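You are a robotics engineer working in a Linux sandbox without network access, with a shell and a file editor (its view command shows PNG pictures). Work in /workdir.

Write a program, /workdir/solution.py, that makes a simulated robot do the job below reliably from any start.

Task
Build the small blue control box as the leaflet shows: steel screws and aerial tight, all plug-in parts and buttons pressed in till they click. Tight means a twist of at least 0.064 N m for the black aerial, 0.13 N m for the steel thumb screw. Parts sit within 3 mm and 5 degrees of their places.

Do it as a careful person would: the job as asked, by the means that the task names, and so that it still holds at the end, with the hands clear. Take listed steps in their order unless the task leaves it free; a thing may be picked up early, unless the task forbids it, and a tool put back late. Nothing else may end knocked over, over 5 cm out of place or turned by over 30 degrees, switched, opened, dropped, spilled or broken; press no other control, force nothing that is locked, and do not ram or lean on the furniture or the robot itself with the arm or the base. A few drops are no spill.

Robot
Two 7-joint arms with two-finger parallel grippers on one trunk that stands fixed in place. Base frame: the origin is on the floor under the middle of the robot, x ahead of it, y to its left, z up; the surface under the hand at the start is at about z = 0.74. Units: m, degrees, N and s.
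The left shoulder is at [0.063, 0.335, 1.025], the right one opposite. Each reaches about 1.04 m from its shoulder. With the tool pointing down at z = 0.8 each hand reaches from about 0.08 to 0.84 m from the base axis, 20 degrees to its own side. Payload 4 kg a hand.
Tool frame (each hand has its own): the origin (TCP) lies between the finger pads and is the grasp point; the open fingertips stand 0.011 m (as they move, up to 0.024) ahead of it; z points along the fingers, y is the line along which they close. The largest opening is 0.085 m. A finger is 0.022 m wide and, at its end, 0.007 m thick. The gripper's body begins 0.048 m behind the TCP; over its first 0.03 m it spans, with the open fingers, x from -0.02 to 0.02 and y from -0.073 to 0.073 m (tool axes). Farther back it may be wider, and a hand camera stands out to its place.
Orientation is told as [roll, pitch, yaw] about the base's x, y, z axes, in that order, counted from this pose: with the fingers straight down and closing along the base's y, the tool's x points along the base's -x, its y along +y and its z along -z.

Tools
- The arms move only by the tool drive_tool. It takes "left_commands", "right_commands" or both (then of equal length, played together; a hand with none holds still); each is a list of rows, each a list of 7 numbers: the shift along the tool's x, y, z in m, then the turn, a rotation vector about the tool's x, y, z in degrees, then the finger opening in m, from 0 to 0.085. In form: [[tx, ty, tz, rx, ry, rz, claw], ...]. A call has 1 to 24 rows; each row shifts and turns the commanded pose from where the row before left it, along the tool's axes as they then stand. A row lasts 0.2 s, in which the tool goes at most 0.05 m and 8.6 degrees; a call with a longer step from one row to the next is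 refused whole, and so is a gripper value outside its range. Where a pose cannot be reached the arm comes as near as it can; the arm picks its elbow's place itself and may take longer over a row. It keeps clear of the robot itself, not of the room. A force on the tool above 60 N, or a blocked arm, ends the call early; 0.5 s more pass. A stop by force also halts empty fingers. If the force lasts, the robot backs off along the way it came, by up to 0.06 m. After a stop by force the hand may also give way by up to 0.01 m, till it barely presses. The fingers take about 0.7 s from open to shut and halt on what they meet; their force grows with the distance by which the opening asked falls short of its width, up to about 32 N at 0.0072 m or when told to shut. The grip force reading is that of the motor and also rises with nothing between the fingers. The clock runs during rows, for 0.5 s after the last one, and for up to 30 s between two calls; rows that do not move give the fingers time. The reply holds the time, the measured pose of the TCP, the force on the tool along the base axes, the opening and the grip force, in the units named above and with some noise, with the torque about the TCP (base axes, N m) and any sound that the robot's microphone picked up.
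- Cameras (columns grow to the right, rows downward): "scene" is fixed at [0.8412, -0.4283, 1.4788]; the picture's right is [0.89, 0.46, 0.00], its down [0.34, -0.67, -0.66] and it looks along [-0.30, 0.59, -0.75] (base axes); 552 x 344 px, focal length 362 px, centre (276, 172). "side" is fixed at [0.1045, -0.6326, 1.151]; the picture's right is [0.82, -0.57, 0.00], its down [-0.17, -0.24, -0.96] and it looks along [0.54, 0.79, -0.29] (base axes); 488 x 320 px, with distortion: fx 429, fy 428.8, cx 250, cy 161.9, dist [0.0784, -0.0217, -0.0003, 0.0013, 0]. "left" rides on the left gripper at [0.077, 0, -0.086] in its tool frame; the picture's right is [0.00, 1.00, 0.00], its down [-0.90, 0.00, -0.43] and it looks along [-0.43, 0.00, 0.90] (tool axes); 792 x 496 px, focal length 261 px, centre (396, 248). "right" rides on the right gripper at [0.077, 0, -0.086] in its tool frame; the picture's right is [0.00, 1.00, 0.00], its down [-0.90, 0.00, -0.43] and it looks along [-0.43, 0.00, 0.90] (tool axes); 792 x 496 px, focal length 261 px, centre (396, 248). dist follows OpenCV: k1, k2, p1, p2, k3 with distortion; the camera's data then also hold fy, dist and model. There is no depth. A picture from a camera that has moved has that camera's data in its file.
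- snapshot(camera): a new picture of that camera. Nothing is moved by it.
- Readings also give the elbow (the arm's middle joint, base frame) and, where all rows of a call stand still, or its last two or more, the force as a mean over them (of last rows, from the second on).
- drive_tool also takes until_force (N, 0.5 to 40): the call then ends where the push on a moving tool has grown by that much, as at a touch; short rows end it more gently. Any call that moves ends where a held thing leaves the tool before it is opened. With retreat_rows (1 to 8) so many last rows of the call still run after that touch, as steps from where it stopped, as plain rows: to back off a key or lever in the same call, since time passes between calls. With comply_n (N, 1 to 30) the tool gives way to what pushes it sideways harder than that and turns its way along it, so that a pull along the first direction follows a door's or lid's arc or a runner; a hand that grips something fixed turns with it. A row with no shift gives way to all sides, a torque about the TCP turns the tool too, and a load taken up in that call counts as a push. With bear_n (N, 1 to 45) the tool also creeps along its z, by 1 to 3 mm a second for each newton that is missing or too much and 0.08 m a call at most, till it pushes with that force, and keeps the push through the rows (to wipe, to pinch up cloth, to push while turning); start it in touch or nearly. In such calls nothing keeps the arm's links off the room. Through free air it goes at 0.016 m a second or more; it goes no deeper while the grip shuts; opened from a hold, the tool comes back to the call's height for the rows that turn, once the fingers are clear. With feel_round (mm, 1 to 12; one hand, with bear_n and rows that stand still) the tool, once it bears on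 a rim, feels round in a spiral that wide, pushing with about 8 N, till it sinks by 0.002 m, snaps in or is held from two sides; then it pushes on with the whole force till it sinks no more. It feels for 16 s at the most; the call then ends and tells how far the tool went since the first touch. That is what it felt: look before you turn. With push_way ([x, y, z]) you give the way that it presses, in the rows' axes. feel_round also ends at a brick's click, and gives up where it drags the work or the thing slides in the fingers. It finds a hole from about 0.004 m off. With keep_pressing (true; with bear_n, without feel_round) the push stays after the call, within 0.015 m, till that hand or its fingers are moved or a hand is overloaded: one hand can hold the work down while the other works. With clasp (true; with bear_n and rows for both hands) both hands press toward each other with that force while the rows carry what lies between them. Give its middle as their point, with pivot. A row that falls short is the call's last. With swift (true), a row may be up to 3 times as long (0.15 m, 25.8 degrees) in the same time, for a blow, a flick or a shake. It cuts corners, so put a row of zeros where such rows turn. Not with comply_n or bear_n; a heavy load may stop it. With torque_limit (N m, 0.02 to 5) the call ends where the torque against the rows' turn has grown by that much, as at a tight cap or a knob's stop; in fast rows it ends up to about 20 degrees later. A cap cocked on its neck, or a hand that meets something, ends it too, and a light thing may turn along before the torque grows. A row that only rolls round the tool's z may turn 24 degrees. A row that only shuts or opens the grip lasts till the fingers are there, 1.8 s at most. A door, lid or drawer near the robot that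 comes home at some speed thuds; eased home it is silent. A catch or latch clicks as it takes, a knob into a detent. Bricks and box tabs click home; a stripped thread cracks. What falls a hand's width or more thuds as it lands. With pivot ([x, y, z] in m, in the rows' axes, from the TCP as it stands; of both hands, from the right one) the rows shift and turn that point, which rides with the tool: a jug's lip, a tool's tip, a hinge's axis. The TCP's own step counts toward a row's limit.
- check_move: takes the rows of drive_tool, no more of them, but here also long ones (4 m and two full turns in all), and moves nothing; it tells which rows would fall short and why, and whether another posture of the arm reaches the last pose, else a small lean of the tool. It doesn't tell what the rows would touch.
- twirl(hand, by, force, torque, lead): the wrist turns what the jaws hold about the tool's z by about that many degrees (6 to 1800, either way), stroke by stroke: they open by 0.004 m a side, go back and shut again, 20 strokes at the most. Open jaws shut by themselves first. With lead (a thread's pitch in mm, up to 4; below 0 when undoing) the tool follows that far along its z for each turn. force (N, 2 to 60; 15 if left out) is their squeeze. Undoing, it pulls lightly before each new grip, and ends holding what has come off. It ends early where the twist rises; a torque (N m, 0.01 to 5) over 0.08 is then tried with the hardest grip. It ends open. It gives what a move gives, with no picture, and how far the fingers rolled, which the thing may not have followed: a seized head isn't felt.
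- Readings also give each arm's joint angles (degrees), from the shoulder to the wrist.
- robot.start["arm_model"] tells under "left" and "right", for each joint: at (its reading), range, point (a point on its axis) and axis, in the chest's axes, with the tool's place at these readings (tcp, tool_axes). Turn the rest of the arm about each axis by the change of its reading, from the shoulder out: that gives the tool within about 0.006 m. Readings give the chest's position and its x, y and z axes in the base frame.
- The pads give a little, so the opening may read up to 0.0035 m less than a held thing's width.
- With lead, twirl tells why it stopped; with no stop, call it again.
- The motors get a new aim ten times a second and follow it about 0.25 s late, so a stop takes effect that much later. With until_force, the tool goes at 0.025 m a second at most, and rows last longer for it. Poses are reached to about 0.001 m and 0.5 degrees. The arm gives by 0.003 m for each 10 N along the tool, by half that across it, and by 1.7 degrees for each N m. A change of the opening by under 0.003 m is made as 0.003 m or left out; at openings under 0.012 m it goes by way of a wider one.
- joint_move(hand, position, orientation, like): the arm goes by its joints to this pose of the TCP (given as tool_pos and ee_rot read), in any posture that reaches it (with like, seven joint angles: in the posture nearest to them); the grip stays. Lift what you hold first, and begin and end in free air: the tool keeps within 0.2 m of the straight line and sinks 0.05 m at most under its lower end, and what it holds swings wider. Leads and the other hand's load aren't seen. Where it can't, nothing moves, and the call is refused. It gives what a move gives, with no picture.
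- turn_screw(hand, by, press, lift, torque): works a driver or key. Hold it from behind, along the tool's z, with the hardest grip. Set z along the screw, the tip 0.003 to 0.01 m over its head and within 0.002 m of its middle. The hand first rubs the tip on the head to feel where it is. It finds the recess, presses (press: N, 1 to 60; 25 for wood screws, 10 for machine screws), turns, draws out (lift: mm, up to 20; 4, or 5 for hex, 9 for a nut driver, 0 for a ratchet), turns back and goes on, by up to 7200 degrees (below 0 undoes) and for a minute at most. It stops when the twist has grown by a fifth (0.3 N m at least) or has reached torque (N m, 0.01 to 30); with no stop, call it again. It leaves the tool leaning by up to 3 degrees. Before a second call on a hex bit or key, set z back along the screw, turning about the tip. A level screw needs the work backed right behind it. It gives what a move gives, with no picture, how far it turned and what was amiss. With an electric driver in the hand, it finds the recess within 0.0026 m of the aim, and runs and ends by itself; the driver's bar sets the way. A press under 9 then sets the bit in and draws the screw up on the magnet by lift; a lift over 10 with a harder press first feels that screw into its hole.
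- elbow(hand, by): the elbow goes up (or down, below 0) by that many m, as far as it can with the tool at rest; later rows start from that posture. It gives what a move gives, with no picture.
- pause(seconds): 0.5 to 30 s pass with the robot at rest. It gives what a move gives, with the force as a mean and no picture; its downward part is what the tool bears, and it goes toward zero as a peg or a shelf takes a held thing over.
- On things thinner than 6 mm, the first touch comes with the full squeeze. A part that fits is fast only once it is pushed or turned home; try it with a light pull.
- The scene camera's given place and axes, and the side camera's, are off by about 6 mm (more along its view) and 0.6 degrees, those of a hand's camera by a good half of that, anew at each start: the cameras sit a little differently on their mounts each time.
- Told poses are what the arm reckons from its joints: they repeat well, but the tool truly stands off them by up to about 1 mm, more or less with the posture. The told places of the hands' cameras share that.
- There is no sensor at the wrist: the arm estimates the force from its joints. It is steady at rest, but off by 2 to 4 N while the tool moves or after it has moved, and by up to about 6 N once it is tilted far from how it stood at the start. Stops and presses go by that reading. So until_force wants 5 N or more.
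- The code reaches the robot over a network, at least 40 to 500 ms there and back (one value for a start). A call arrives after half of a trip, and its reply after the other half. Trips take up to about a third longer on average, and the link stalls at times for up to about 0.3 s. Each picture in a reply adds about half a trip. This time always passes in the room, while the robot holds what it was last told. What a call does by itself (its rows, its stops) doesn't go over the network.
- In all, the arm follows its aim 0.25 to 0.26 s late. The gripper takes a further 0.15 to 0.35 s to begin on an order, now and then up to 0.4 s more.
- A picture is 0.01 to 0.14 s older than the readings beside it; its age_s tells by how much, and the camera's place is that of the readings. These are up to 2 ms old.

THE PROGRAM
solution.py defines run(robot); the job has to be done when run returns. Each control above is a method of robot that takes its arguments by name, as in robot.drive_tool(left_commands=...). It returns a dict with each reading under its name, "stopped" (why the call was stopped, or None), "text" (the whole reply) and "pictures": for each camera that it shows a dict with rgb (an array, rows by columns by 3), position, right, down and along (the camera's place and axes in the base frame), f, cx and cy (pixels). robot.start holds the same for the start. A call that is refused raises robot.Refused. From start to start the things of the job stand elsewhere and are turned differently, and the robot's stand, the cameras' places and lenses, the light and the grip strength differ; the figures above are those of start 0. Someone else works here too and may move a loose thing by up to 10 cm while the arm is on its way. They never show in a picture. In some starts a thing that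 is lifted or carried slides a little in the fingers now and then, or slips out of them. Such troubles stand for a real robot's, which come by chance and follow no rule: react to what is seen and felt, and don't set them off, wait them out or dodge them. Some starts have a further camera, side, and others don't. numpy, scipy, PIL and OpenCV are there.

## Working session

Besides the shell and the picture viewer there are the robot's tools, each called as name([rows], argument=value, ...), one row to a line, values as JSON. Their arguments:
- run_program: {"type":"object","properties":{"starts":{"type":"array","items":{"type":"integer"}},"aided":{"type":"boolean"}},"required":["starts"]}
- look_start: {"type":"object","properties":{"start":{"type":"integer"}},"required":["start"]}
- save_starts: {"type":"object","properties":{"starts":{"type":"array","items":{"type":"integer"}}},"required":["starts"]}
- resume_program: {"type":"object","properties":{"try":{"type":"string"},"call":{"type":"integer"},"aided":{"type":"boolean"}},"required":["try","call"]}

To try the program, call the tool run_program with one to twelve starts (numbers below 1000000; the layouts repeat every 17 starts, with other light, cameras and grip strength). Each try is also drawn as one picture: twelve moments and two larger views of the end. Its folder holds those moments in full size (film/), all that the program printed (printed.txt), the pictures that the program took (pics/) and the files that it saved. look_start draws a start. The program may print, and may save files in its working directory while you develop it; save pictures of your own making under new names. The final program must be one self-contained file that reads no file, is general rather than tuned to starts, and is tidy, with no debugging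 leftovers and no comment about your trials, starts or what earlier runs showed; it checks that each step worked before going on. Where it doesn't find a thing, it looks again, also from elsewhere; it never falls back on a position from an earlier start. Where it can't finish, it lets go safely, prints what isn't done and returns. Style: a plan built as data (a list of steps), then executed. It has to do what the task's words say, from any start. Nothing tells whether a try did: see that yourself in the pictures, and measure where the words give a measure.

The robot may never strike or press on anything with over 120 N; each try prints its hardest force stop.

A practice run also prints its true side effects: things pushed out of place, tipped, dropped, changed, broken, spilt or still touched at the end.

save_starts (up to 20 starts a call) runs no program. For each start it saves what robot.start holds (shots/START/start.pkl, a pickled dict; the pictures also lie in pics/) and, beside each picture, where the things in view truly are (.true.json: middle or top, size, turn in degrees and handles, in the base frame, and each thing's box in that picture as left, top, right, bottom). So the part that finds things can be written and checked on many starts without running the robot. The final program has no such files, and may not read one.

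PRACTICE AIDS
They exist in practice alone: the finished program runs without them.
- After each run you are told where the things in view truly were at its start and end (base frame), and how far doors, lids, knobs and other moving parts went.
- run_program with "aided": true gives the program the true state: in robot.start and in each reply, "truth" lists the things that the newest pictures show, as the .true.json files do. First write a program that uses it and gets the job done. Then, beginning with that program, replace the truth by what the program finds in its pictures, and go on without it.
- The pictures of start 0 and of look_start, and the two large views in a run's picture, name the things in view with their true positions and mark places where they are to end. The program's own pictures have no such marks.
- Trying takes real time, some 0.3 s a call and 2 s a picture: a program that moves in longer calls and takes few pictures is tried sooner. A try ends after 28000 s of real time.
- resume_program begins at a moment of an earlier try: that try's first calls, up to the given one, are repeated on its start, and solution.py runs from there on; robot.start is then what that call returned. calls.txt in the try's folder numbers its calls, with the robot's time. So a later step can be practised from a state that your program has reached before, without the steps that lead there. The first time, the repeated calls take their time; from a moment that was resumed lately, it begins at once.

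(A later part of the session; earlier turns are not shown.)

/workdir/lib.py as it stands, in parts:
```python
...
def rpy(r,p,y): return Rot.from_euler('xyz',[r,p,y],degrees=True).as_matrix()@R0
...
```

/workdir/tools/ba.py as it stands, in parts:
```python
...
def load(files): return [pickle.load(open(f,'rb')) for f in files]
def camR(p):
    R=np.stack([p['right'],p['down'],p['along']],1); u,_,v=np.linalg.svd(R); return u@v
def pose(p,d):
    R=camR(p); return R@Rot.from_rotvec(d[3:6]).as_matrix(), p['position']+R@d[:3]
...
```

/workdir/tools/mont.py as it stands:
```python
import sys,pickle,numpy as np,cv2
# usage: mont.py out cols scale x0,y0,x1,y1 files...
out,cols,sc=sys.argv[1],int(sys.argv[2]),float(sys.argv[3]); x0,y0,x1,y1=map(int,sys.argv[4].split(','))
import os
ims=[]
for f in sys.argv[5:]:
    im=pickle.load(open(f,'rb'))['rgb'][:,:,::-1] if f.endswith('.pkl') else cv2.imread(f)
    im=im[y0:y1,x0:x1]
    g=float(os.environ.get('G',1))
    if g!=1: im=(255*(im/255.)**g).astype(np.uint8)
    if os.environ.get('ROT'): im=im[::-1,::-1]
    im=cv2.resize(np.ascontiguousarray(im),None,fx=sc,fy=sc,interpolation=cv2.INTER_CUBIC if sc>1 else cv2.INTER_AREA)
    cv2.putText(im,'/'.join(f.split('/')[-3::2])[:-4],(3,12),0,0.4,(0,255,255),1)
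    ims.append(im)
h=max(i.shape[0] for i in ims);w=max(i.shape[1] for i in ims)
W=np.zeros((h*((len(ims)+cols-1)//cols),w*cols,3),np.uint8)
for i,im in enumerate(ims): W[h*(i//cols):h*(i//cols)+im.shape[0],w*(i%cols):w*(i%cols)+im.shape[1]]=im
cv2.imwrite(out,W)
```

```bash
cd /workdir && cat > tools/ortho.py <<'E'
import sys,pickle,numpy as np,cv2
sys.path.insert(0,'/workdir/tools')
from ba import pose
def ortho(p,d,c,yaw,z,hx,hy,res=0.0002,grid=0.01,gam=0.8):
    R,t=pose(p,d); a=np.radians(yaw)
    xs=np.arange(-hx,hx,res);ys=np.arange(hy,-hy,-res);X,Y=np.meshgrid(xs,ys)
    W=np.stack([c[0]+X*np.cos(a)-Y*np.sin(a),c[1]+X*np.sin(a)+Y*np.cos(a),X*0+z],-1)
    C=(W-t)@R;u=p['f']*C[...,0]/C[...,2]+p['cx']-.5;v=p['f']*C[...,1]/C[...,2]+p['cy']-.5
    im=cv2.remap(np.ascontiguousarray(p['rgb'][:,:,::-1]),u.astype('f'),v.astype('f'),cv2.INTER_CUBIC)
    im=(255*(im/255.)**gam).astype(np.uint8)
    if grid:
        for x in np.arange(-int(hx/grid),int(hx/grid)+1)*grid:
            for y in np.arange(-int(hy/grid),int(hy/grid)+1)*grid:
                cv2.drawMarker(im,(round((x+hx)/res),round((hy-y)/res)),(0,0,255) if abs(x)>1e-6 and abs(y)>1e-6 else (255,255,0),cv2.MARKER_CROSS,5)
    return im
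D=np.r_[np.array([-0.66,1.54,-3.53])*1e-3,np.radians([0.021,-0.192,-0.197])]
S=lambda n:pickle.load(open(f'/workdir/runs/004_start0/snaps/{n}.pkl','rb'))
if __name__=='__main__':
    a=[ortho(S(n),D,(0.6,0.059),-88,z,0.085,0.06,0.00022) for n,z in(('box270',.784),('box200',.784),('box270',.749),('box130',.749))]
    b=[ortho(S(n),D,(0.622,-0.136),-91,z,0.085,0.06,0.00022) for n,z in(('lid270',.749),('lid200',.749))]
    cv2.imwrite('view/a.png',np.vstack([np.hstack(a[:2]),np.hstack(a[2:]),np.hstack(b)]))
E
python3 tools/ortho.py; python3 - <<'E'
import pickle,numpy as np,sys,glob
sys.path.insert(0,'/workdir');sys.path.insert(0,'/workdir/tools')
from lib import *; from ba import camR
A=[]
for f in sorted(glob.glob('/workdir/runs/004_start0/snaps/*.pkl'))[:14]:
    d=p=pickle.load(open(f,'rb'));h='left'
    R=rpy(*d[h+'_ee_rot']); print(d['tag'],(R.T@(p['position']-d[h+'_tool_pos'])*1e3).round(2),Rot.from_matrix(R.T@camR(p)@np.array([[0,1,0],[-.9026,0,-.4305],[-.4305,0,.9026]])).as_rotvec(degrees=True).round(2),p['age_s'])
E
```

```text
batt167 [ 76.92  -0.37 -86.3 ] [-0.07 -0.03  0.08] 0.034
batt257 [ 76.25  -0.18 -86.44] [0.02 0.08 0.02] 0.032
batt77 [ 77.51   0.22 -86.3 ] [ 0.02 -0.03  0.05] 0.036
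board132 [ 77.23  -0.52 -86.4 ] [-0.01 -0.    0.09] 0.03
board222 [ 76.54  -0.28 -86.3 ] [-0.05  0.04 -0.01] 0.051
board312 [ 76.55  -0.35 -86.09] [-0.02  0.04  0.1 ] 0.046
board42 [ 77.34   0.33 -86.13] [ 0.06 -0.04  0.09] 0.032
box130 [ 77.2   -0.26 -86.14] [-0.07 -0.01  0.06] 0.03
box200 [ 76.82  -0.6  -86.37] [-0.06 -0.    0.02] 0.03
box270 [ 7.61e+01 -4.00e-02 -8.65e+01] [0.05 0.13 0.07] 0.055
box60 [ 77.73   0.23 -86.37] [ 0.05 -0.06  0.08] 0.052
holder185 [ 76.72  -0.44 -86.27] [-0.11  0.01  0.1 ] 0.027
holder30 [ 77.32   0.37 -86.17] [ 0.06 -0.04  0.1 ] 0.049
holder95 [ 77.39  -0.37 -86.14] [-0.03 -0.04  0.12] 0.048
```

View /workdir/view/a.png

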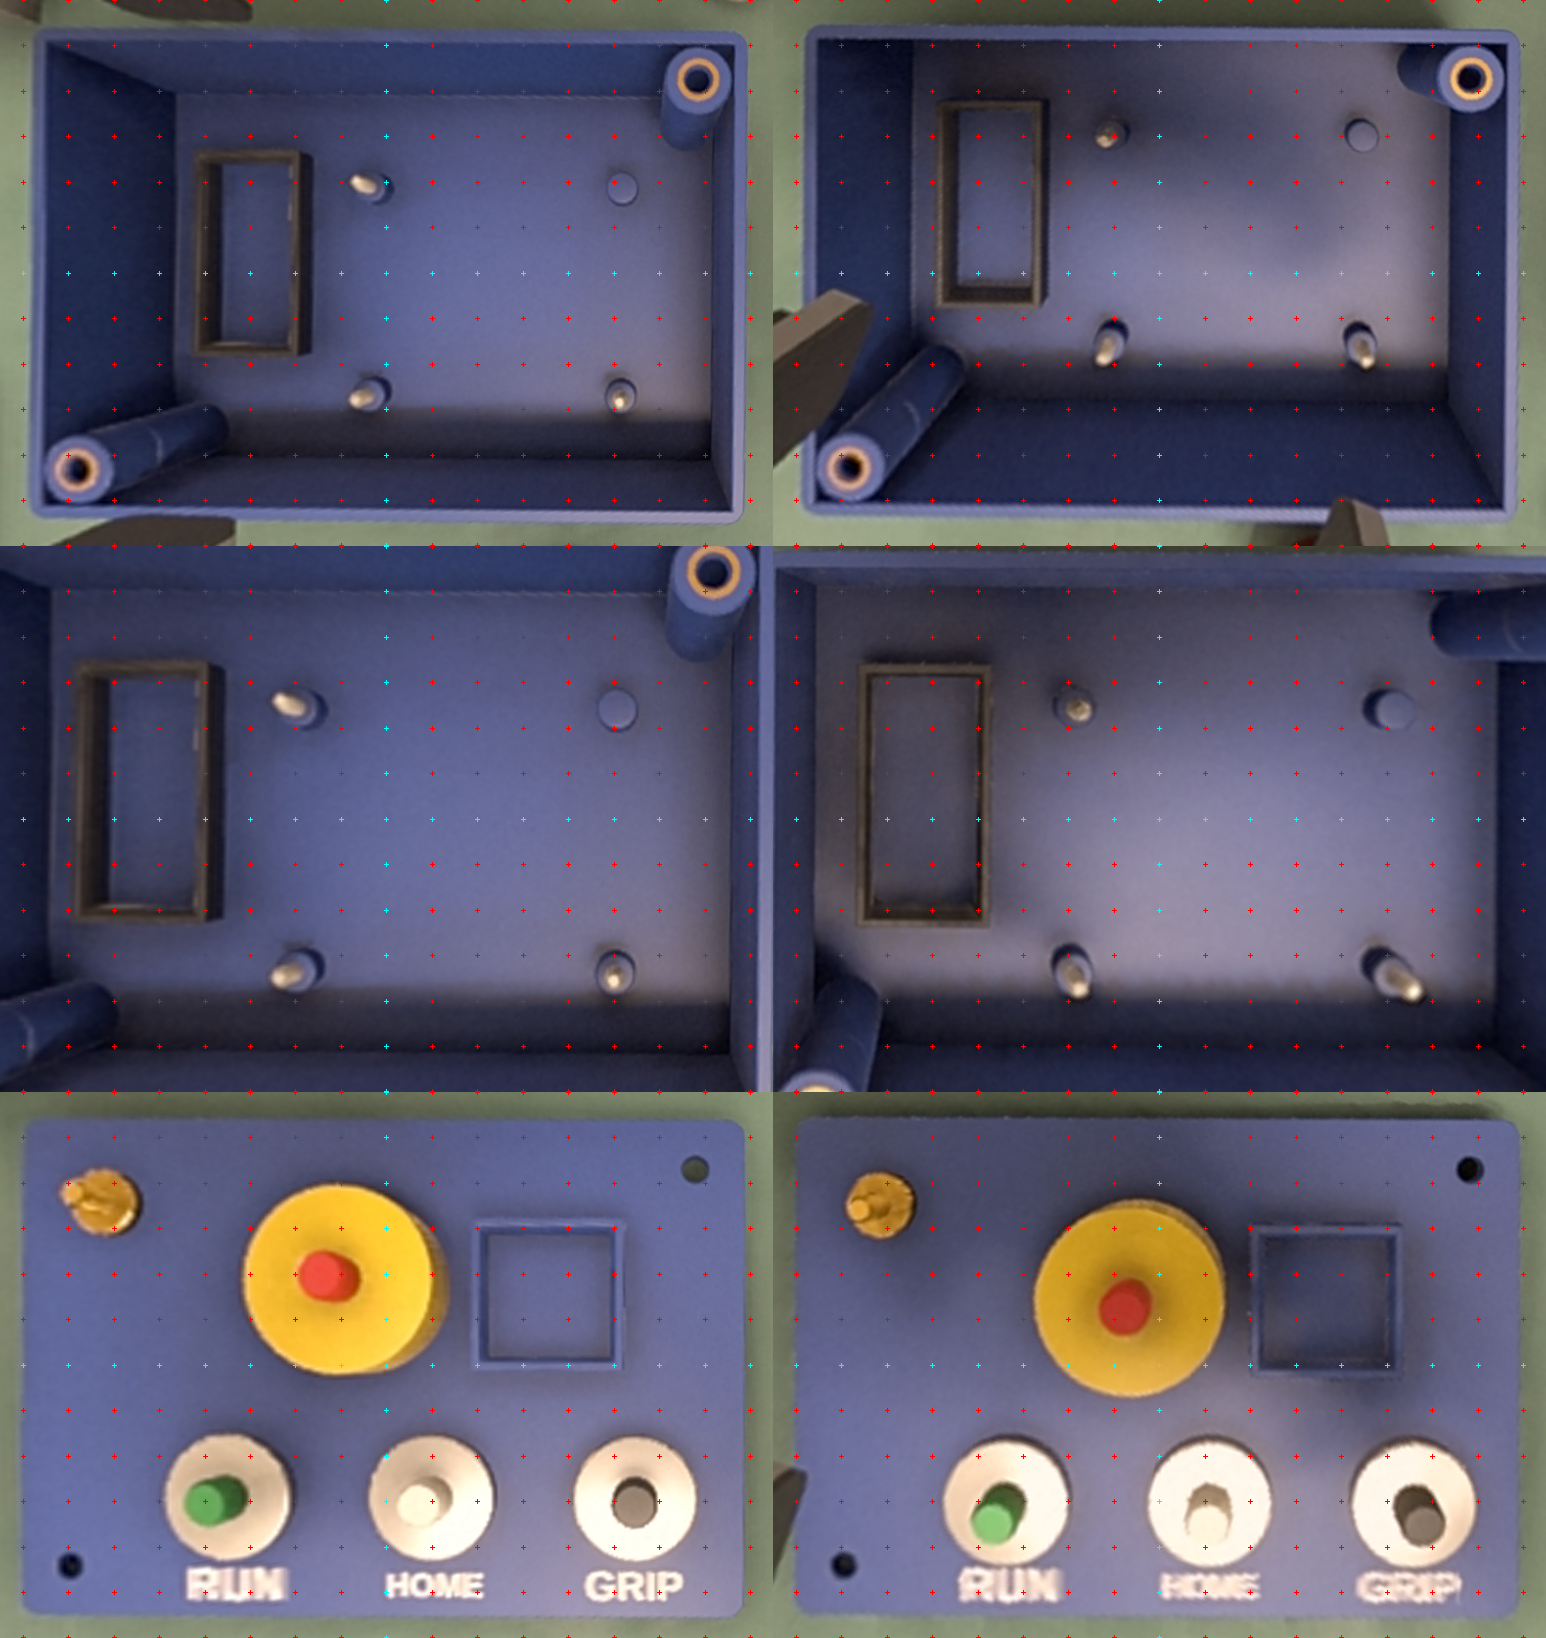

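```bash
mkdir -p /workdir/src && cd /workdir && cat > tools/geo.py <<'E'
"""measuring tool: parametric edge models (mm) fitted to several views"""
import sys,pickle,numpy as np,cv2
from scipy.optimize import least_squares
from scipy.spatial.transform import Rotation as Rot
sys.path.insert(0,'/workdir/tools')
from ba import pose,camR
class M:
    def __init__(s): s.P=[];s.T=[];s.boxes=[];s.cyls=[];s.sil=[]
    def line(s,a,b,n=10):
        a=np.array(a,float);b=np.array(b,float);t=(np.arange(n)+.5)/n*.9+.05
        s.P.append(a+t[:,None]*(b-a));s.T.append(np.tile((b-a)/np.linalg.norm(b-a),(n,1)))
    def rect(s,x,y,z,sx,sy,n=10):
        c=[(x+i*sx/2,y+j*sy/2,z) for i,j in((-1,-1),(1,-1),(1,1),(-1,1))]
        for i in range(4): s.line(c[i],c[(i+1)%4],n)
    def brick(s,x,y,z0,z1,sx,sy,n=10,vert=True,bottom=True,solid=True):
        s.rect(x,y,z1,sx,sy,n)
        if bottom: s.rect(x,y,z0,sx,sy,n)
        if vert:
            for i in(-1,1):
                for j in(-1,1): s.line((x+i*sx/2,y+j*sy/2,z0),(x+i*sx/2,y+j*sy/2,z1),max(3,n//2))
        if solid: s.boxes.append(((x-sx/2,y-sy/2,z0),(x+sx/2,y+sy/2,z1)))
    def tub(s,x,y,z0,z1,sx,sy,w,zf=None,n=10,vert=True,bottom=True):
        s.brick(x,y,z0,z1,sx,sy,n,vert,bottom,False); s.rect(x,y,z1,sx-2*w,sy-2*w,n)
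        for i in(-1,1):
            s.boxes.append(((x+i*(sx-w)/2-w/2,y-sy/2,z0),(x+i*(sx-w)/2+w/2,y+sy/2,z1)))
            s.boxes.append(((x-sx/2,y+i*(sy-w)/2-w/2,z0),(x+sx/2,y+i*(sy-w)/2+w/2,z1)))
    def circle(s,x,y,z,r,n=20):
        a=np.arange(n)*2*np.pi/n
        s.P.append(np.c_[x+r*np.cos(a),y+r*np.sin(a),a*0+z]);s.T.append(np.c_[-np.sin(a),np.cos(a),a*0])
    def drum(s,x,y,z0,z1,r,r1=None,n=20,bottom=True,top=True):
        r1=r if r1 is None else r1
        if top: s.circle(x,y,z1,r1,n)
        if bottom: s.circle(x,y,z0,r,n)
        s.cyls.append((x,y,z0,z1,min(r,r1)));s.sil.append((x,y,z0,z1,r,r1))
    def pts(s,eye):
        P=list(s.P);T=list(s.T)
        for x,y,z0,z1,r,r1 in s.sil:
            d=eye[:2]-[x,y];a=np.arctan2(d[1],d[0]);rr=r+(r1-r)*(eye[2]-z0)/(z1-z0);b=np.arccos(np.clip(rr/np.linalg.norm(d),-1,1))
            for g in(a-b,a+b):
                A=np.array([x+r*np.cos(g),y+r*np.sin(g),z0]);B=np.array([x+r1*np.cos(g),y+r1*np.sin(g),z1]);t=np.linspace(.15,.85,5)
                P.append(A+t[:,None]*(B-A));T.append(np.tile((B-A)/np.linalg.norm(B-A),(5,1)))
        return np.vstack(P),np.vstack(T)
    def visible(s,P,eye,e=0.15):
        D=eye-P;D=np.where(abs(D)<1e-9,1e-9,D);ok=np.ones(len(P),bool)
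        for lo,hi in s.boxes:
            a=(np.array(lo)+e-P)/D;b=(np.array(hi)-e-P)/D
            ok&=~(np.maximum(np.minimum(a,b).max(1),0)<np.minimum(np.maximum(a,b).min(1),1))
        for x,y,z0,z1,r in s.cyls:
            q=P[:,:2]-[x,y];A=(D[:,:2]**2).sum(1);B=(q*D[:,:2]).sum(1);C=(q**2).sum(1)-(r-e)**2;dd=B*B-A*C;sq=np.sqrt(np.maximum(dd,0))
            a=(z0+e-P[:,2])/D[:,2];b=(z1-e-P[:,2])/D[:,2]
            ok&=~((dd>0)&(np.maximum(np.maximum((-B-sq)/A,np.minimum(a,b)),0)<np.minimum(np.minimum((-B+sq)/A,np.maximum(a,b)),1)))
        return ok
def proj(p,R,t,W):
    C=(W-t)@R; return C[:,:2]/C[:,2:]*p['f']+[p['cx']-.5,p['cy']-.5]
def search(img,uv,n,k):
    s=np.arange(-k-1,k+1.01,.25);tg=np.c_[-n[:,1],n[:,0]];pr=0
    for o in(-1,0,1):
        q=(uv+tg*o)[:,None]+n[:,None]*s[None,:,None]
        pr=pr+cv2.remap(img,q[...,0].astype('f'),q[...,1].astype('f'),cv2.INTER_CUBIC)/3
    g=np.linalg.norm(pr[:,4:]-pr[:,:-4],axis=2);s=s[2:-2]
    pk=np.zeros(g.shape,bool);pk[:,1:-1]=(g[:,1:-1]>=g[:,:-2])&(g[:,1:-1]>g[:,2:])
    i=np.argmax(pk*np.sqrt(g)*np.exp(-(s/k)**2),1).clip(1,len(s)-2);r=np.arange(len(g))
    a,b,c=g[r,i-1],g[r,i],g[r,i+1]
    return s[i]+.25*np.clip(.5*(a-c)/(a-2*b+c-1e-9),-1,1),np.where(pk[r,i],b,0)
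def fit(build,par,views,D,place,fixed=(),ks=(5,3,2,1.5,1.5),out=None,mask=None,sig=(0.4,0.06),zoom=4,freeD=False):
    """par: dict name->mm ; place: x,y,z (m), yaw; per view pose corrections are free with a prior"""
    par=dict(par,X=0.,Y=0.,Z=0.,A=0.); names=[k for k in par if k not in fixed]; n=len(names)
    x=np.r_[[par[k] for k in names],np.zeros(6*len(views)+6)]
    imgs=[cv2.GaussianBlur(v['rgb'].astype('f'),(0,0),.5) for v in views]
    def state(x):
        q=dict(par,**dict(zip(names,x[:n])));m=build(type('q',(),q));Ro=Rot.from_euler('z',place[3]+q['A'],degrees=True).as_matrix();to=np.array(place[:3])*1e3+[q['X'],q['Y'],q['Z']]
        cams=[]
        for i,v in enumerate(views):
            e=x[n+6*i:n+6*i+6]+x[-6:];R,t=pose(v,(D[i] if isinstance(D,list) else D)+np.r_[e[:3]*1e-3,np.radians(e[3:])]);cams.append((Ro.T@R,Ro.T@(t*1e3-to)))
        return m,cams,q
    for k in ks:
        m,cams,q=state(x);obs=[]
        for v,img,(R,t) in zip(views,imgs,cams):
            P,T=m.pts(t);uv=proj(v,R,t,P);tg=proj(v,R,t,P+T*.1)-uv;tg/=np.linalg.norm(tg,axis=1)[:,None];nn=np.c_[-tg[:,1],tg[:,0]]
            ok=m.visible(P,t)&(uv>8).all(1)&(uv[:,0]<784)&(uv[:,1]<488)
            if mask is not None: ok&=~mask[uv[:,1].astype(int).clip(0,495),uv[:,0].astype(int).clip(0,791)]
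            d,g=search(img,uv,nn,k);vis=ok.copy();ok&=g>5
            obs.append((ok,(uv+nn*d[:,None])[ok],nn[ok],np.minimum(g[ok]/20,1),uv[vis]))
        def f(x):
            m,cams,q=state(x);r=[]
            for v,(R,t),(ok,uv,nn,w,_) in zip(views,cams,obs):
                e=((proj(v,R,t,m.pts(t)[0][ok])-uv)*nn).sum(1)/(k/4); r.append(w*np.sign(e)*np.sqrt(np.log1p(e*e)))
            r.append((x[n:-6].reshape(-1,6)/np.repeat(sig,3)).ravel()*2); r.append(x[-6:]/np.repeat([3,.4],3)*(1 if freeD else 1e4))
            r.append((x[:n]-[par[k] for k in names])/5)
            return np.concatenate(r)
        res=least_squares(f,x,max_nfev=8);x=res.x
    sd=np.sqrt(np.diag(np.linalg.pinv(res.jac.T@res.jac)));m,cams,q=state(x)
    print(' '.join(f'{k}={v:.2f}({s:.2f})' for k,v,s in zip(names,x,sd)))
    if freeD: print('dD',x[-6:].round(2),sd[-6:].round(2))
    if out:
        ims=[]
        for v,(R,t) in zip(views,cams):
            P,T=m.pts(t);uv=proj(v,R,t,P[m.visible(P,t)]);c=(uv.min(0)+uv.max(0))/2;S=500
            A=np.array([[zoom,0,S/2-c[0]*zoom],[0,zoom,S/2-c[1]*zoom]]);im=cv2.warpAffine(np.ascontiguousarray(v['rgb'][:,:,::-1]),A,(S,S),flags=cv2.INTER_CUBIC)
            im=(255*(im/255.)**.8).astype(np.uint8)
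            for u in uv@A[:,:2].T+A[:,2]: cv2.circle(im,(int(u[0]*8),int(u[1]*8)),8,(0,0,255),-1,cv2.LINE_AA,3)
            ims.append(im)
        cv2.imwrite(out,np.hstack(ims[:3]))
    return q,x[-6:]
GM=np.zeros((496,792),np.uint8)
cv2.fillPoly(GM,[np.array([(15,496),(150,355),(235,340),(283,280),(315,280),(315,400),(480,400),(480,280),(515,280),(560,340),(645,355),(780,496)])],1);GM=GM>0
E
cat > tools/m1.py <<'E'
from geo import *
from ortho import S,D
def box(q):
    m=M(); m.tub(0,0,0,q.h,q.L,q.W,q.w,n=24,vert=False,bottom=False)
    for s in(-1,1):
        m.drum(s*q.bx,s*q.by,3,q.bh,q.br,bottom=False); m.circle(s*q.bx,s*q.by,q.bh,q.ir); m.circle(s*q.bx,s*q.by,q.bh,q.hr)
    m.tub(q.ax,q.ay,q.f,q.ah,q.aL,q.aW,q.aw,vert=False)
    m.rect(0,0,q.f,q.L-2*q.w,q.W-2*q.w)
    for x,y in((q.p0,q.py),(q.p0,-q.py),(q.p1,-q.py),(q.p1,q.py)):
        m.drum(x,y+q.pc,q.f,q.ph,q.pr,n=12)
        if (x,y)!=(q.p1,q.py): m.drum(x,y+q.pc,q.ph,q.nh,q.nr,n=8,top=False,bottom=False)
    return m
V=[S('box%d'%a) for a in(270,200,130,60)]
fit(box,dict(h=41,L=160,W=110,w=3,bx=70,by=45,bh=41,br=7,ir=4.5,hr=3,ax=-52,ay=5,f=3,ah=9,aL=29,aW=57,aw=2.5,p0=-18,p1=51,py=29,pc=-4,ph=9,pr=4,nh=16,nr=2),V,D,(.6,.059,.74,-88),fixed=['Z','L'],mask=GM,out='view/a.png',zoom=1.6,freeD=True)
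def lid(q):
    m=M(); m.rect(0,0,q.h,q.L,q.W,24)
    for s in(-1,1): m.circle(s*q.bx,s*q.by,q.h,q.hr)
    m.drum(q.yx,q.yy,q.h,q.yh,q.yr,n=40); m.drum(q.yx,q.yy,q.yh,q.sh,q.sr)
    for x in(q.x0,q.x1,q.x2): m.drum(x,q.y0,q.h,q.ch,q.cr,n=30); m.drum(x,q.y0,q.ch,q.th,q.tr)
    m.tub(q.fx,q.fy,q.h,q.fh,q.fL,q.fL,q.fw,vert=False)
    m.drum(q.ax,q.ay,q.h,q.ah,q.ar); m.drum(q.ax,q.ay,q.ah,q.nh,q.nr,n=10)
    return m
V=[S('lid%d'%a) for a in(270,200,130)]
fit(lid,dict(h=7,L=160,W=110,bx=70,by=45,hr=3,yx=-6,yy=18,yh=22,yr=19,sh=32,sr=4.5,x0=-34,x1=11,x2=56,y0=-30,ch=10,cr=14,th=19,tr=4.5,fx=37,fy=16,fh=12,fL=33,fw=2.5,ax=-61,ay=36,ah=11,ar=7,nh=19,nr=2.5),V,D,(.622,-.136,.74,-91),fixed=['Z'],mask=GM,out='view/b.png',zoom=1.8)
cv2.imwrite('view/a.png',np.vstack([cv2.imread('view/a.png'),cv2.imread('view/b.png')]))
E
time PYTHONPATH=tools python3 tools/m1.py
```

```text
Traceback (most recent call last):
  File "/workdir/tools/m1.py", line 1, in <module>
    from geo import *
  File "/workdir/tools/geo.py", line 2, in <module>
    import sys,pickle,numpy as np,cv2
ModuleNotFoundError: No module named 'cv2'

real	0m0.147s
user	0m0.166s
sys	0m0.023s
```

View /workdir/view/a.png

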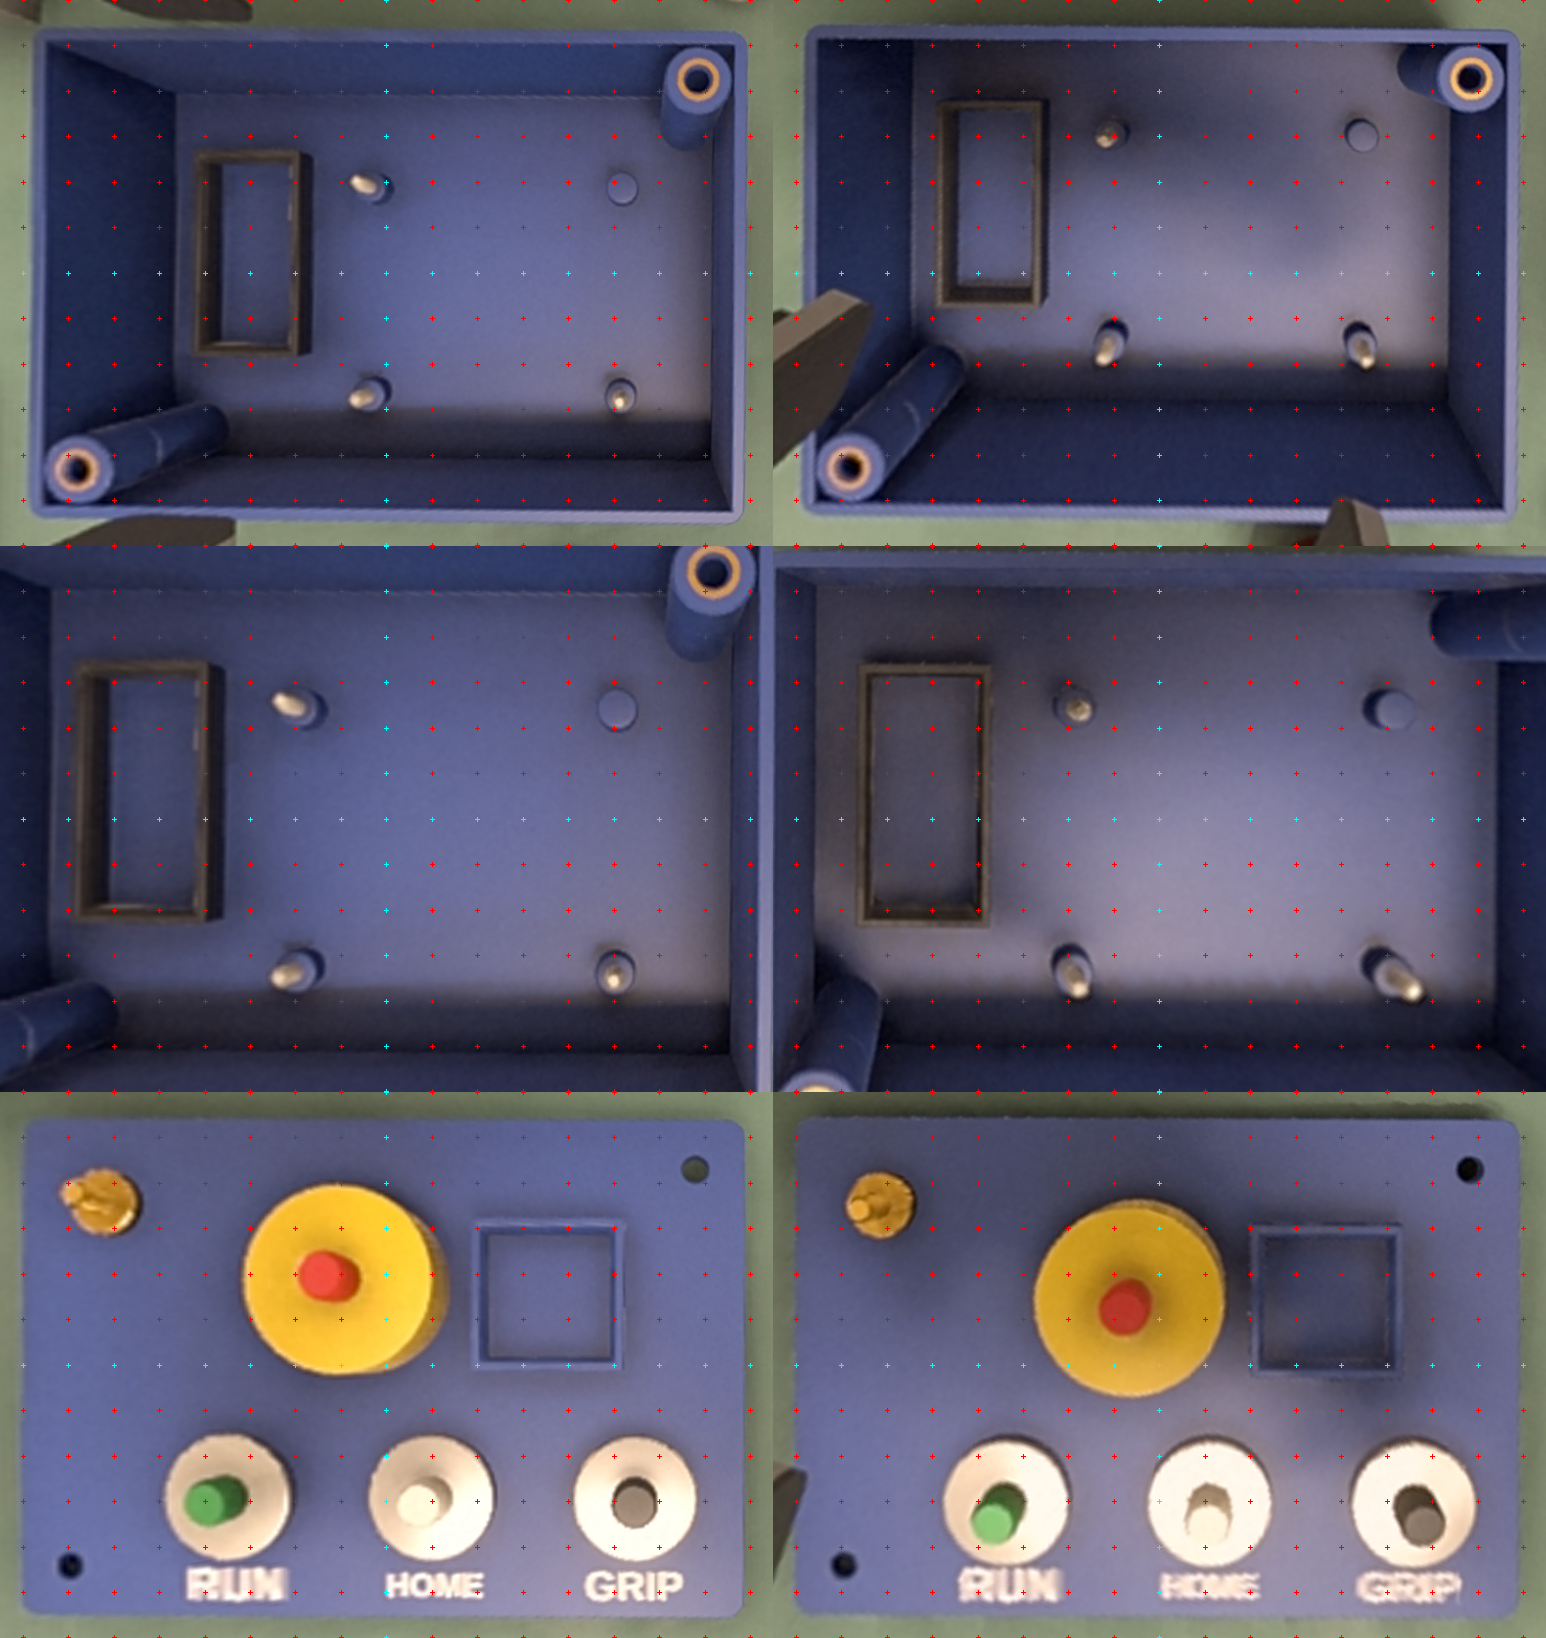

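```bash
cd /workdir && echo $PYTHONPATH; time python3 tools/m1.py
```

```text
h=41.67(1.79) W=110.02(0.04) w=2.79(0.02) bx=69.10(0.03) by=44.10(0.03) bh=41.91(1.79) br=7.40(0.02) ir=3.18(0.02) hr=3.18(0.02) ax=-51.64(0.04) ay=5.59(0.04) f=4.02(1.79) ah=6.98(1.80) aL=30.00(0.08) aW=56.86(0.08) aw=2.63(0.05) p0=-18.99(0.04) p1=50.88(0.04) py=28.84(0.03) pc=-4.07(0.03) ph=9.93(1.80) pr=4.23(0.02) nh=15.50(5.00) nr=2.05(0.03) X=-0.54(0.11) Y=0.16(0.11) A=-0.45(0.39)
dD [ 0.18 -0.65  0.05 -0.07 -0.07 -0.02] [0.42 0.78 1.62 0.03 0.17 0.36]
h=8.98(0.42) L=158.88(0.41) W=109.35(0.29) bx=68.65(0.18) by=43.83(0.12) hr=2.92(0.03) yx=-4.11(0.04) yy=17.89(0.06) yh=22.93(0.39) yr=18.92(0.05) sh=29.31(0.39) sr=4.79(0.03) x0=-31.84(0.09) x1=11.87(0.05) x2=55.62(0.14) y0=-27.86(0.08) ch=13.07(0.41) cr=13.11(0.04) th=19.76(0.40) tr=4.74(0.02) fx=37.11(0.10) fy=16.21(0.06) fh=11.51(0.42) fL=30.97(0.10) fw=0.00(0.04) ax=-59.74(0.16) ay=35.74(0.10) ah=11.65(0.44) ar=6.84(0.03) nh=20.28(0.42) nr=1.96(0.03) X=-0.51(0.15) Y=0.70(0.13) A=-0.26(0.03)
real	0m17.280s
user	0m24.607s
sys	0m0.188s
```

```bash
cd /workdir && python3 - <<'E'
import cv2,pickle,numpy as np
p=pickle.load(open('runs/004_start0/snaps/leaf0.12_0.12.pkl','rb'))
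im=p['rgb'][:,:,::-1]; z=4
c=im[270:496,10:410]; c=(255*(c/255.)**.55).astype(np.uint8)
c=cv2.resize(c,None,fx=z,fy=z,interpolation=cv2.INTER_CUBIC)
for x in range(20,410,20):
    cv2.putText(c,str(x),((x-10)*z-10,12),0,.4,(0,0,255))
    for y in range(280,496,20):
        cv2.drawMarker(c,(int((x-10+.5)*z),int((y-270+.5)*z)),(0,0,255),cv2.MARKER_CROSS,5)
for y in range(280,496,20): cv2.putText(c,str(y),(0,(y-270)*z+5),0,.4,(0,0,255))
cv2.imwrite('view/a.png',c)
E
```

```text
(no output)
```

View /workdir/view/a.png

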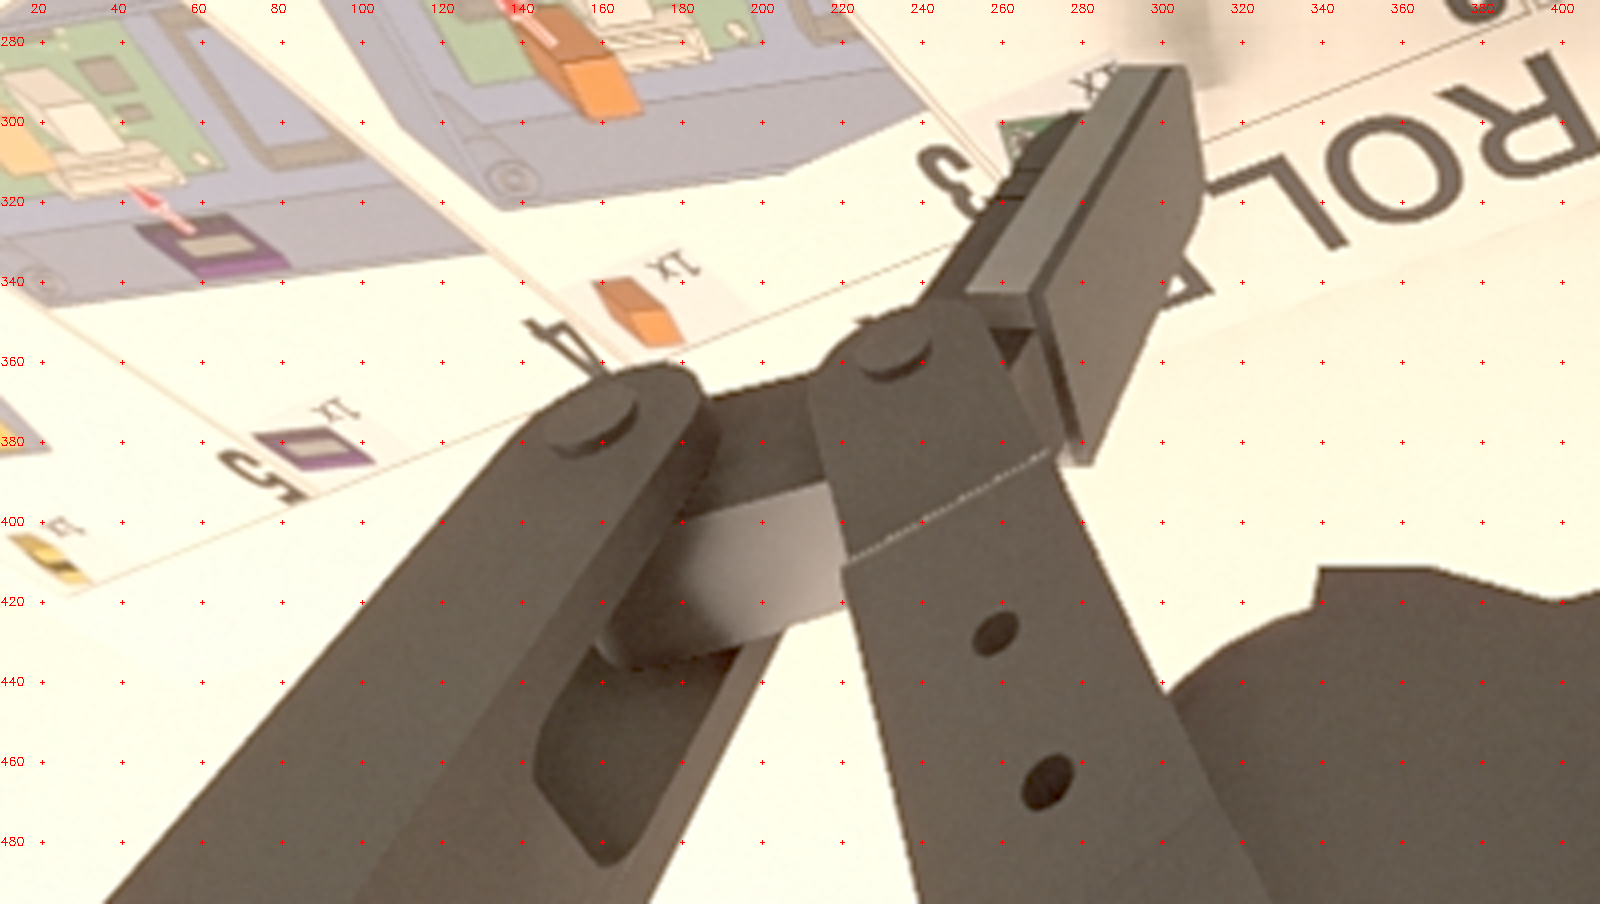

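save_starts(starts=[17,18,19,20,21,22,23,24,25,26,27,28,29,30,31,32,33,34,35,36])

```text
shots/17: start.pkl, pics/000_scene.true.json, pics/000_right.true.json, pics/000_left.true.json, pics/000_side.true.json
shots/18: start.pkl, pics/000_scene.true.json, pics/000_right.true.json, pics/000_left.true.json, pics/000_side.true.json
shots/19: start.pkl, pics/000_scene.true.json, pics/000_right.true.json, pics/000_left.true.json, pics/000_side.true.json
shots/20: start.pkl, pics/000_scene.true.json, pics/000_right.true.json, pics/000_left.true.json, pics/000_side.true.json
shots/21: start.pkl, pics/000_scene.true.json, pics/000_right.true.json, pics/000_left.true.json, pics/000_side.true.json
shots/22: start.pkl, pics/000_scene.true.json, pics/000_right.true.json, pics/000_left.true.json, pics/000_side.true.json
shots/23: start.pkl, pics/000_scene.true.json, pics/000_right.true.json, pics/000_left.true.json, pics/000_side.true.json
shots/24: start.pkl, pics/000_scene.true.json, pics/000_right.true.json, pics/000_left.true.json, pics/000_side.true.json
shots/25: start.pkl, pics/000_scene.true.json, pics/000_right.true.json, pics/000_left.true.json, pics/000_side.true.json
shots/26: start.pkl, pics/000_scene.true.json, pics/000_right.true.json, pics/000_left.true.json, pics/000_side.true.json
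shots/27: start.pkl, pics/000_scene.true.json, pics/000_right.true.json, pics/000_left.true.json, pics/000_side.true.json
shots/28: start.pkl, pics/000_scene.true.json, pics/000_right.true.json, pics/000_left.true.json, pics/000_side.true.json
shots/29: start.pkl, pics/000_scene.true.json, pics/000_right.true.json, pics/000_left.true.json, pics/000_side.true.json
shots/30: start.pkl, pics/000_scene.true.json, pics/000_right.true.json, pics/000_left.true.json, pics/000_side.true.json
shots/31: start.pkl, pics/000_scene.true.json, pics/000_right.true.json, pics/000_left.true.json, pics/000_side.true.json
shots/32: start.pkl, pics/000_scene.true.json, pics/000_right.true.json, pics/000_left.true.json, pics/000_side.true.json
shots/33: start.pkl, pics/000_scene.true.json, pics/000_right.true.json, pics/000_left.true.json, pics/000_side.true.json
shots/34: start.pkl, pics/000_scene.true.json, pics/000_right.true.json, pics/000_left.true.json, pics/000_side.true.json
shots/35: start.pkl, pics/000_scene.true.json, pics/000_right.true.json, pics/000_left.true.json, pics/000_side.true.json
shots/36: start.pkl, pics/000_scene.true.json, pics/000_right.true.json, pics/000_left.true.json, pics/000_side.true.json
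```

save_starts(starts=[37,38,39,40,41,42,43,44,45,46,47,48,49,50,51,52,53,54,55,56])

```text
shots/37: start.pkl, pics/000_scene.true.json, pics/000_right.true.json, pics/000_left.true.json, pics/000_side.true.json
shots/38: start.pkl, pics/000_scene.true.json, pics/000_right.true.json, pics/000_left.true.json, pics/000_side.true.json
shots/39: start.pkl, pics/000_scene.true.json, pics/000_right.true.json, pics/000_left.true.json, pics/000_side.true.json
shots/40: start.pkl, pics/000_scene.true.json, pics/000_right.true.json, pics/000_left.true.json, pics/000_side.true.json
shots/41: start.pkl, pics/000_scene.true.json, pics/000_right.true.json, pics/000_left.true.json, pics/000_side.true.json
shots/42: start.pkl, pics/000_scene.true.json, pics/000_right.true.json, pics/000_left.true.json, pics/000_side.true.json
shots/43: start.pkl, pics/000_scene.true.json, pics/000_right.true.json, pics/000_left.true.json, pics/000_side.true.json
shots/44: start.pkl, pics/000_scene.true.json, pics/000_right.true.json, pics/000_left.true.json, pics/000_side.true.json
shots/45: start.pkl, pics/000_scene.true.json, pics/000_right.true.json, pics/000_left.true.json, pics/000_side.true.json
shots/46: start.pkl, pics/000_scene.true.json, pics/000_right.true.json, pics/000_left.true.json, pics/000_side.true.json
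shots/47: start.pkl, pics/000_scene.true.json, pics/000_right.true.json, pics/000_left.true.json, pics/000_side.true.json
shots/48: start.pkl, pics/000_scene.true.json, pics/000_right.true.json, pics/000_left.true.json, pics/000_side.true.json
shots/49: start.pkl, pics/000_scene.true.json, pics/000_right.true.json, pics/000_left.true.json, pics/000_side.true.json
shots/50: start.pkl, pics/000_scene.true.json, pics/000_right.true.json, pics/000_left.true.json, pics/000_side.true.json
shots/51: start.pkl, pics/000_scene.true.json, pics/000_right.true.json, pics/000_left.true.json, pics/000_side.true.json
shots/52: start.pkl, pics/000_scene.true.json, pics/000_right.true.json, pics/000_left.true.json, pics/000_side.true.json
shots/53: start.pkl, pics/000_scene.true.json, pics/000_right.true.json, pics/000_left.true.json, pics/000_side.true.json
shots/54: start.pkl, pics/000_scene.true.json, pics/000_right.true.json, pics/000_left.true.json, pics/000_side.true.json
shots/55: start.pkl, pics/000_scene.true.json, pics/000_right.true.json, pics/000_left.true.json, pics/000_side.true.json
shots/56: start.pkl, pics/000_scene.true.json, pics/000_right.true.json, pics/000_left.true.json, pics/000_side.true.json
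```

```bash
cd /workdir && python3 - <<'E'
import pickle,json,glob
for s in list(range(0,57,17))+list(range(4,57,17))+list(range(8,57,17)):
    d=pickle.load(open(f'shots/{s}/start.pkl','rb'))
    T={}
    for f in glob.glob(f'shots/{s}/pics/*.true.json'):
        for t in json.load(open(f))['things']: T[t['name']]=t
    print(s,list(d['pictures']),d['left_tool_pos'],d['pictures']['left']['f'],d['pictures']['left']['rgb'].shape,[(T[n]['centre'],T[n]['yaw']) for n in('blue control box','circuit board')])
print(set((c,p['f'],p['rgb'].shape,'dist' in p) for s in range(57) for c,p in pickle.load(open(f'shots/{s}/start.pkl','rb'))['pictures'].items() if c in('left','right')))
E
python3 tools/mont.py view/a.png 4 0.5 0,0,792,496 $(for s in 17 18 19 20 21 22 23 24 25 26 27 28 29 30 31 32; do echo shots/$s/pics/000_left.png; done)
```

```text
0 ['scene', 'right', 'left', 'side'] [0.513, 0.361, 0.9929] 261.0 (496, 792, 3) [([0.6, 0.059, 0.762], -88.0), ([0.435, 0.255, 0.75], 138.0)]
17 ['scene', 'right', 'left', 'side'] [0.4876, 0.2408, 1.067] 261.0 (496, 792, 3) [([0.6, 0.059, 0.762], -88.0), ([0.435, 0.255, 0.75], 138.0)]
34 ['scene', 'right', 'left', 'side'] [0.5083, 0.367, 1.019] 261.0 (496, 792, 3) [([0.6, 0.059, 0.762], -88.0), ([0.435, 0.255, 0.75], 138.0)]
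51 ['scene', 'right', 'left', 'side'] [0.4866, 0.2422, 0.9886] 261.0 (496, 792, 3) [([0.6, 0.059, 0.762], -88.0), ([0.435, 0.255, 0.75], 138.0)]
4 ['scene', 'right', 'left', 'side'] [0.5033, 0.2052, 0.9983] 261.0 (496, 792, 3) [([0.738, 0.147, 0.762], 89.0), ([0.521, 0.254, 0.75], -39.0)]
21 ['scene', 'right', 'left', 'side'] [0.4836, 0.2473, 1.0117] 261.0 (496, 792, 3) [([0.738, 0.147, 0.762], 89.0), ([0.521, 0.254, 0.75], -39.0)]
38 ['scene', 'right', 'left', 'side'] [0.4951, 0.2233, 0.9987] 261.0 (496, 792, 3) [([0.738, 0.147, 0.762], 89.0), ([0.521, 0.254, 0.75], -39.0)]
55 ['scene', 'right', 'left', 'side'] [0.4955, 0.2237, 1.0188] 261.0 (496, 792, 3) [([0.738, 0.147, 0.762], 89.0), ([0.521, 0.254, 0.75], -39.0)]
8 ['scene', 'right', 'left', 'side'] [0.5135, 0.3121, 1.0173] 261.0 (496, 792, 3) [([0.661, 0.059, 0.762], 91.0), ([0.484, 0.293, 0.759], 28.0)]
25 ['scene', 'right', 'left', 'side'] [0.4841, 0.2484, 1.0219] 261.0 (496, 792, 3) [([0.661, 0.06, 0.762], 91.0), ([0.484, 0.294, 0.759], 28.0)]
42 ['scene', 'right', 'left', 'side'] [0.464, 0.2824, 1.0642] 261.0 (496, 792, 3) [([0.661, 0.059, 0.762], 91.0), ([0.484, 0.293, 0.759], 28.0)]
{('left', 261.0, (496, 792, 3), False), ('right', 261.0, (496, 792, 3), False)}
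```

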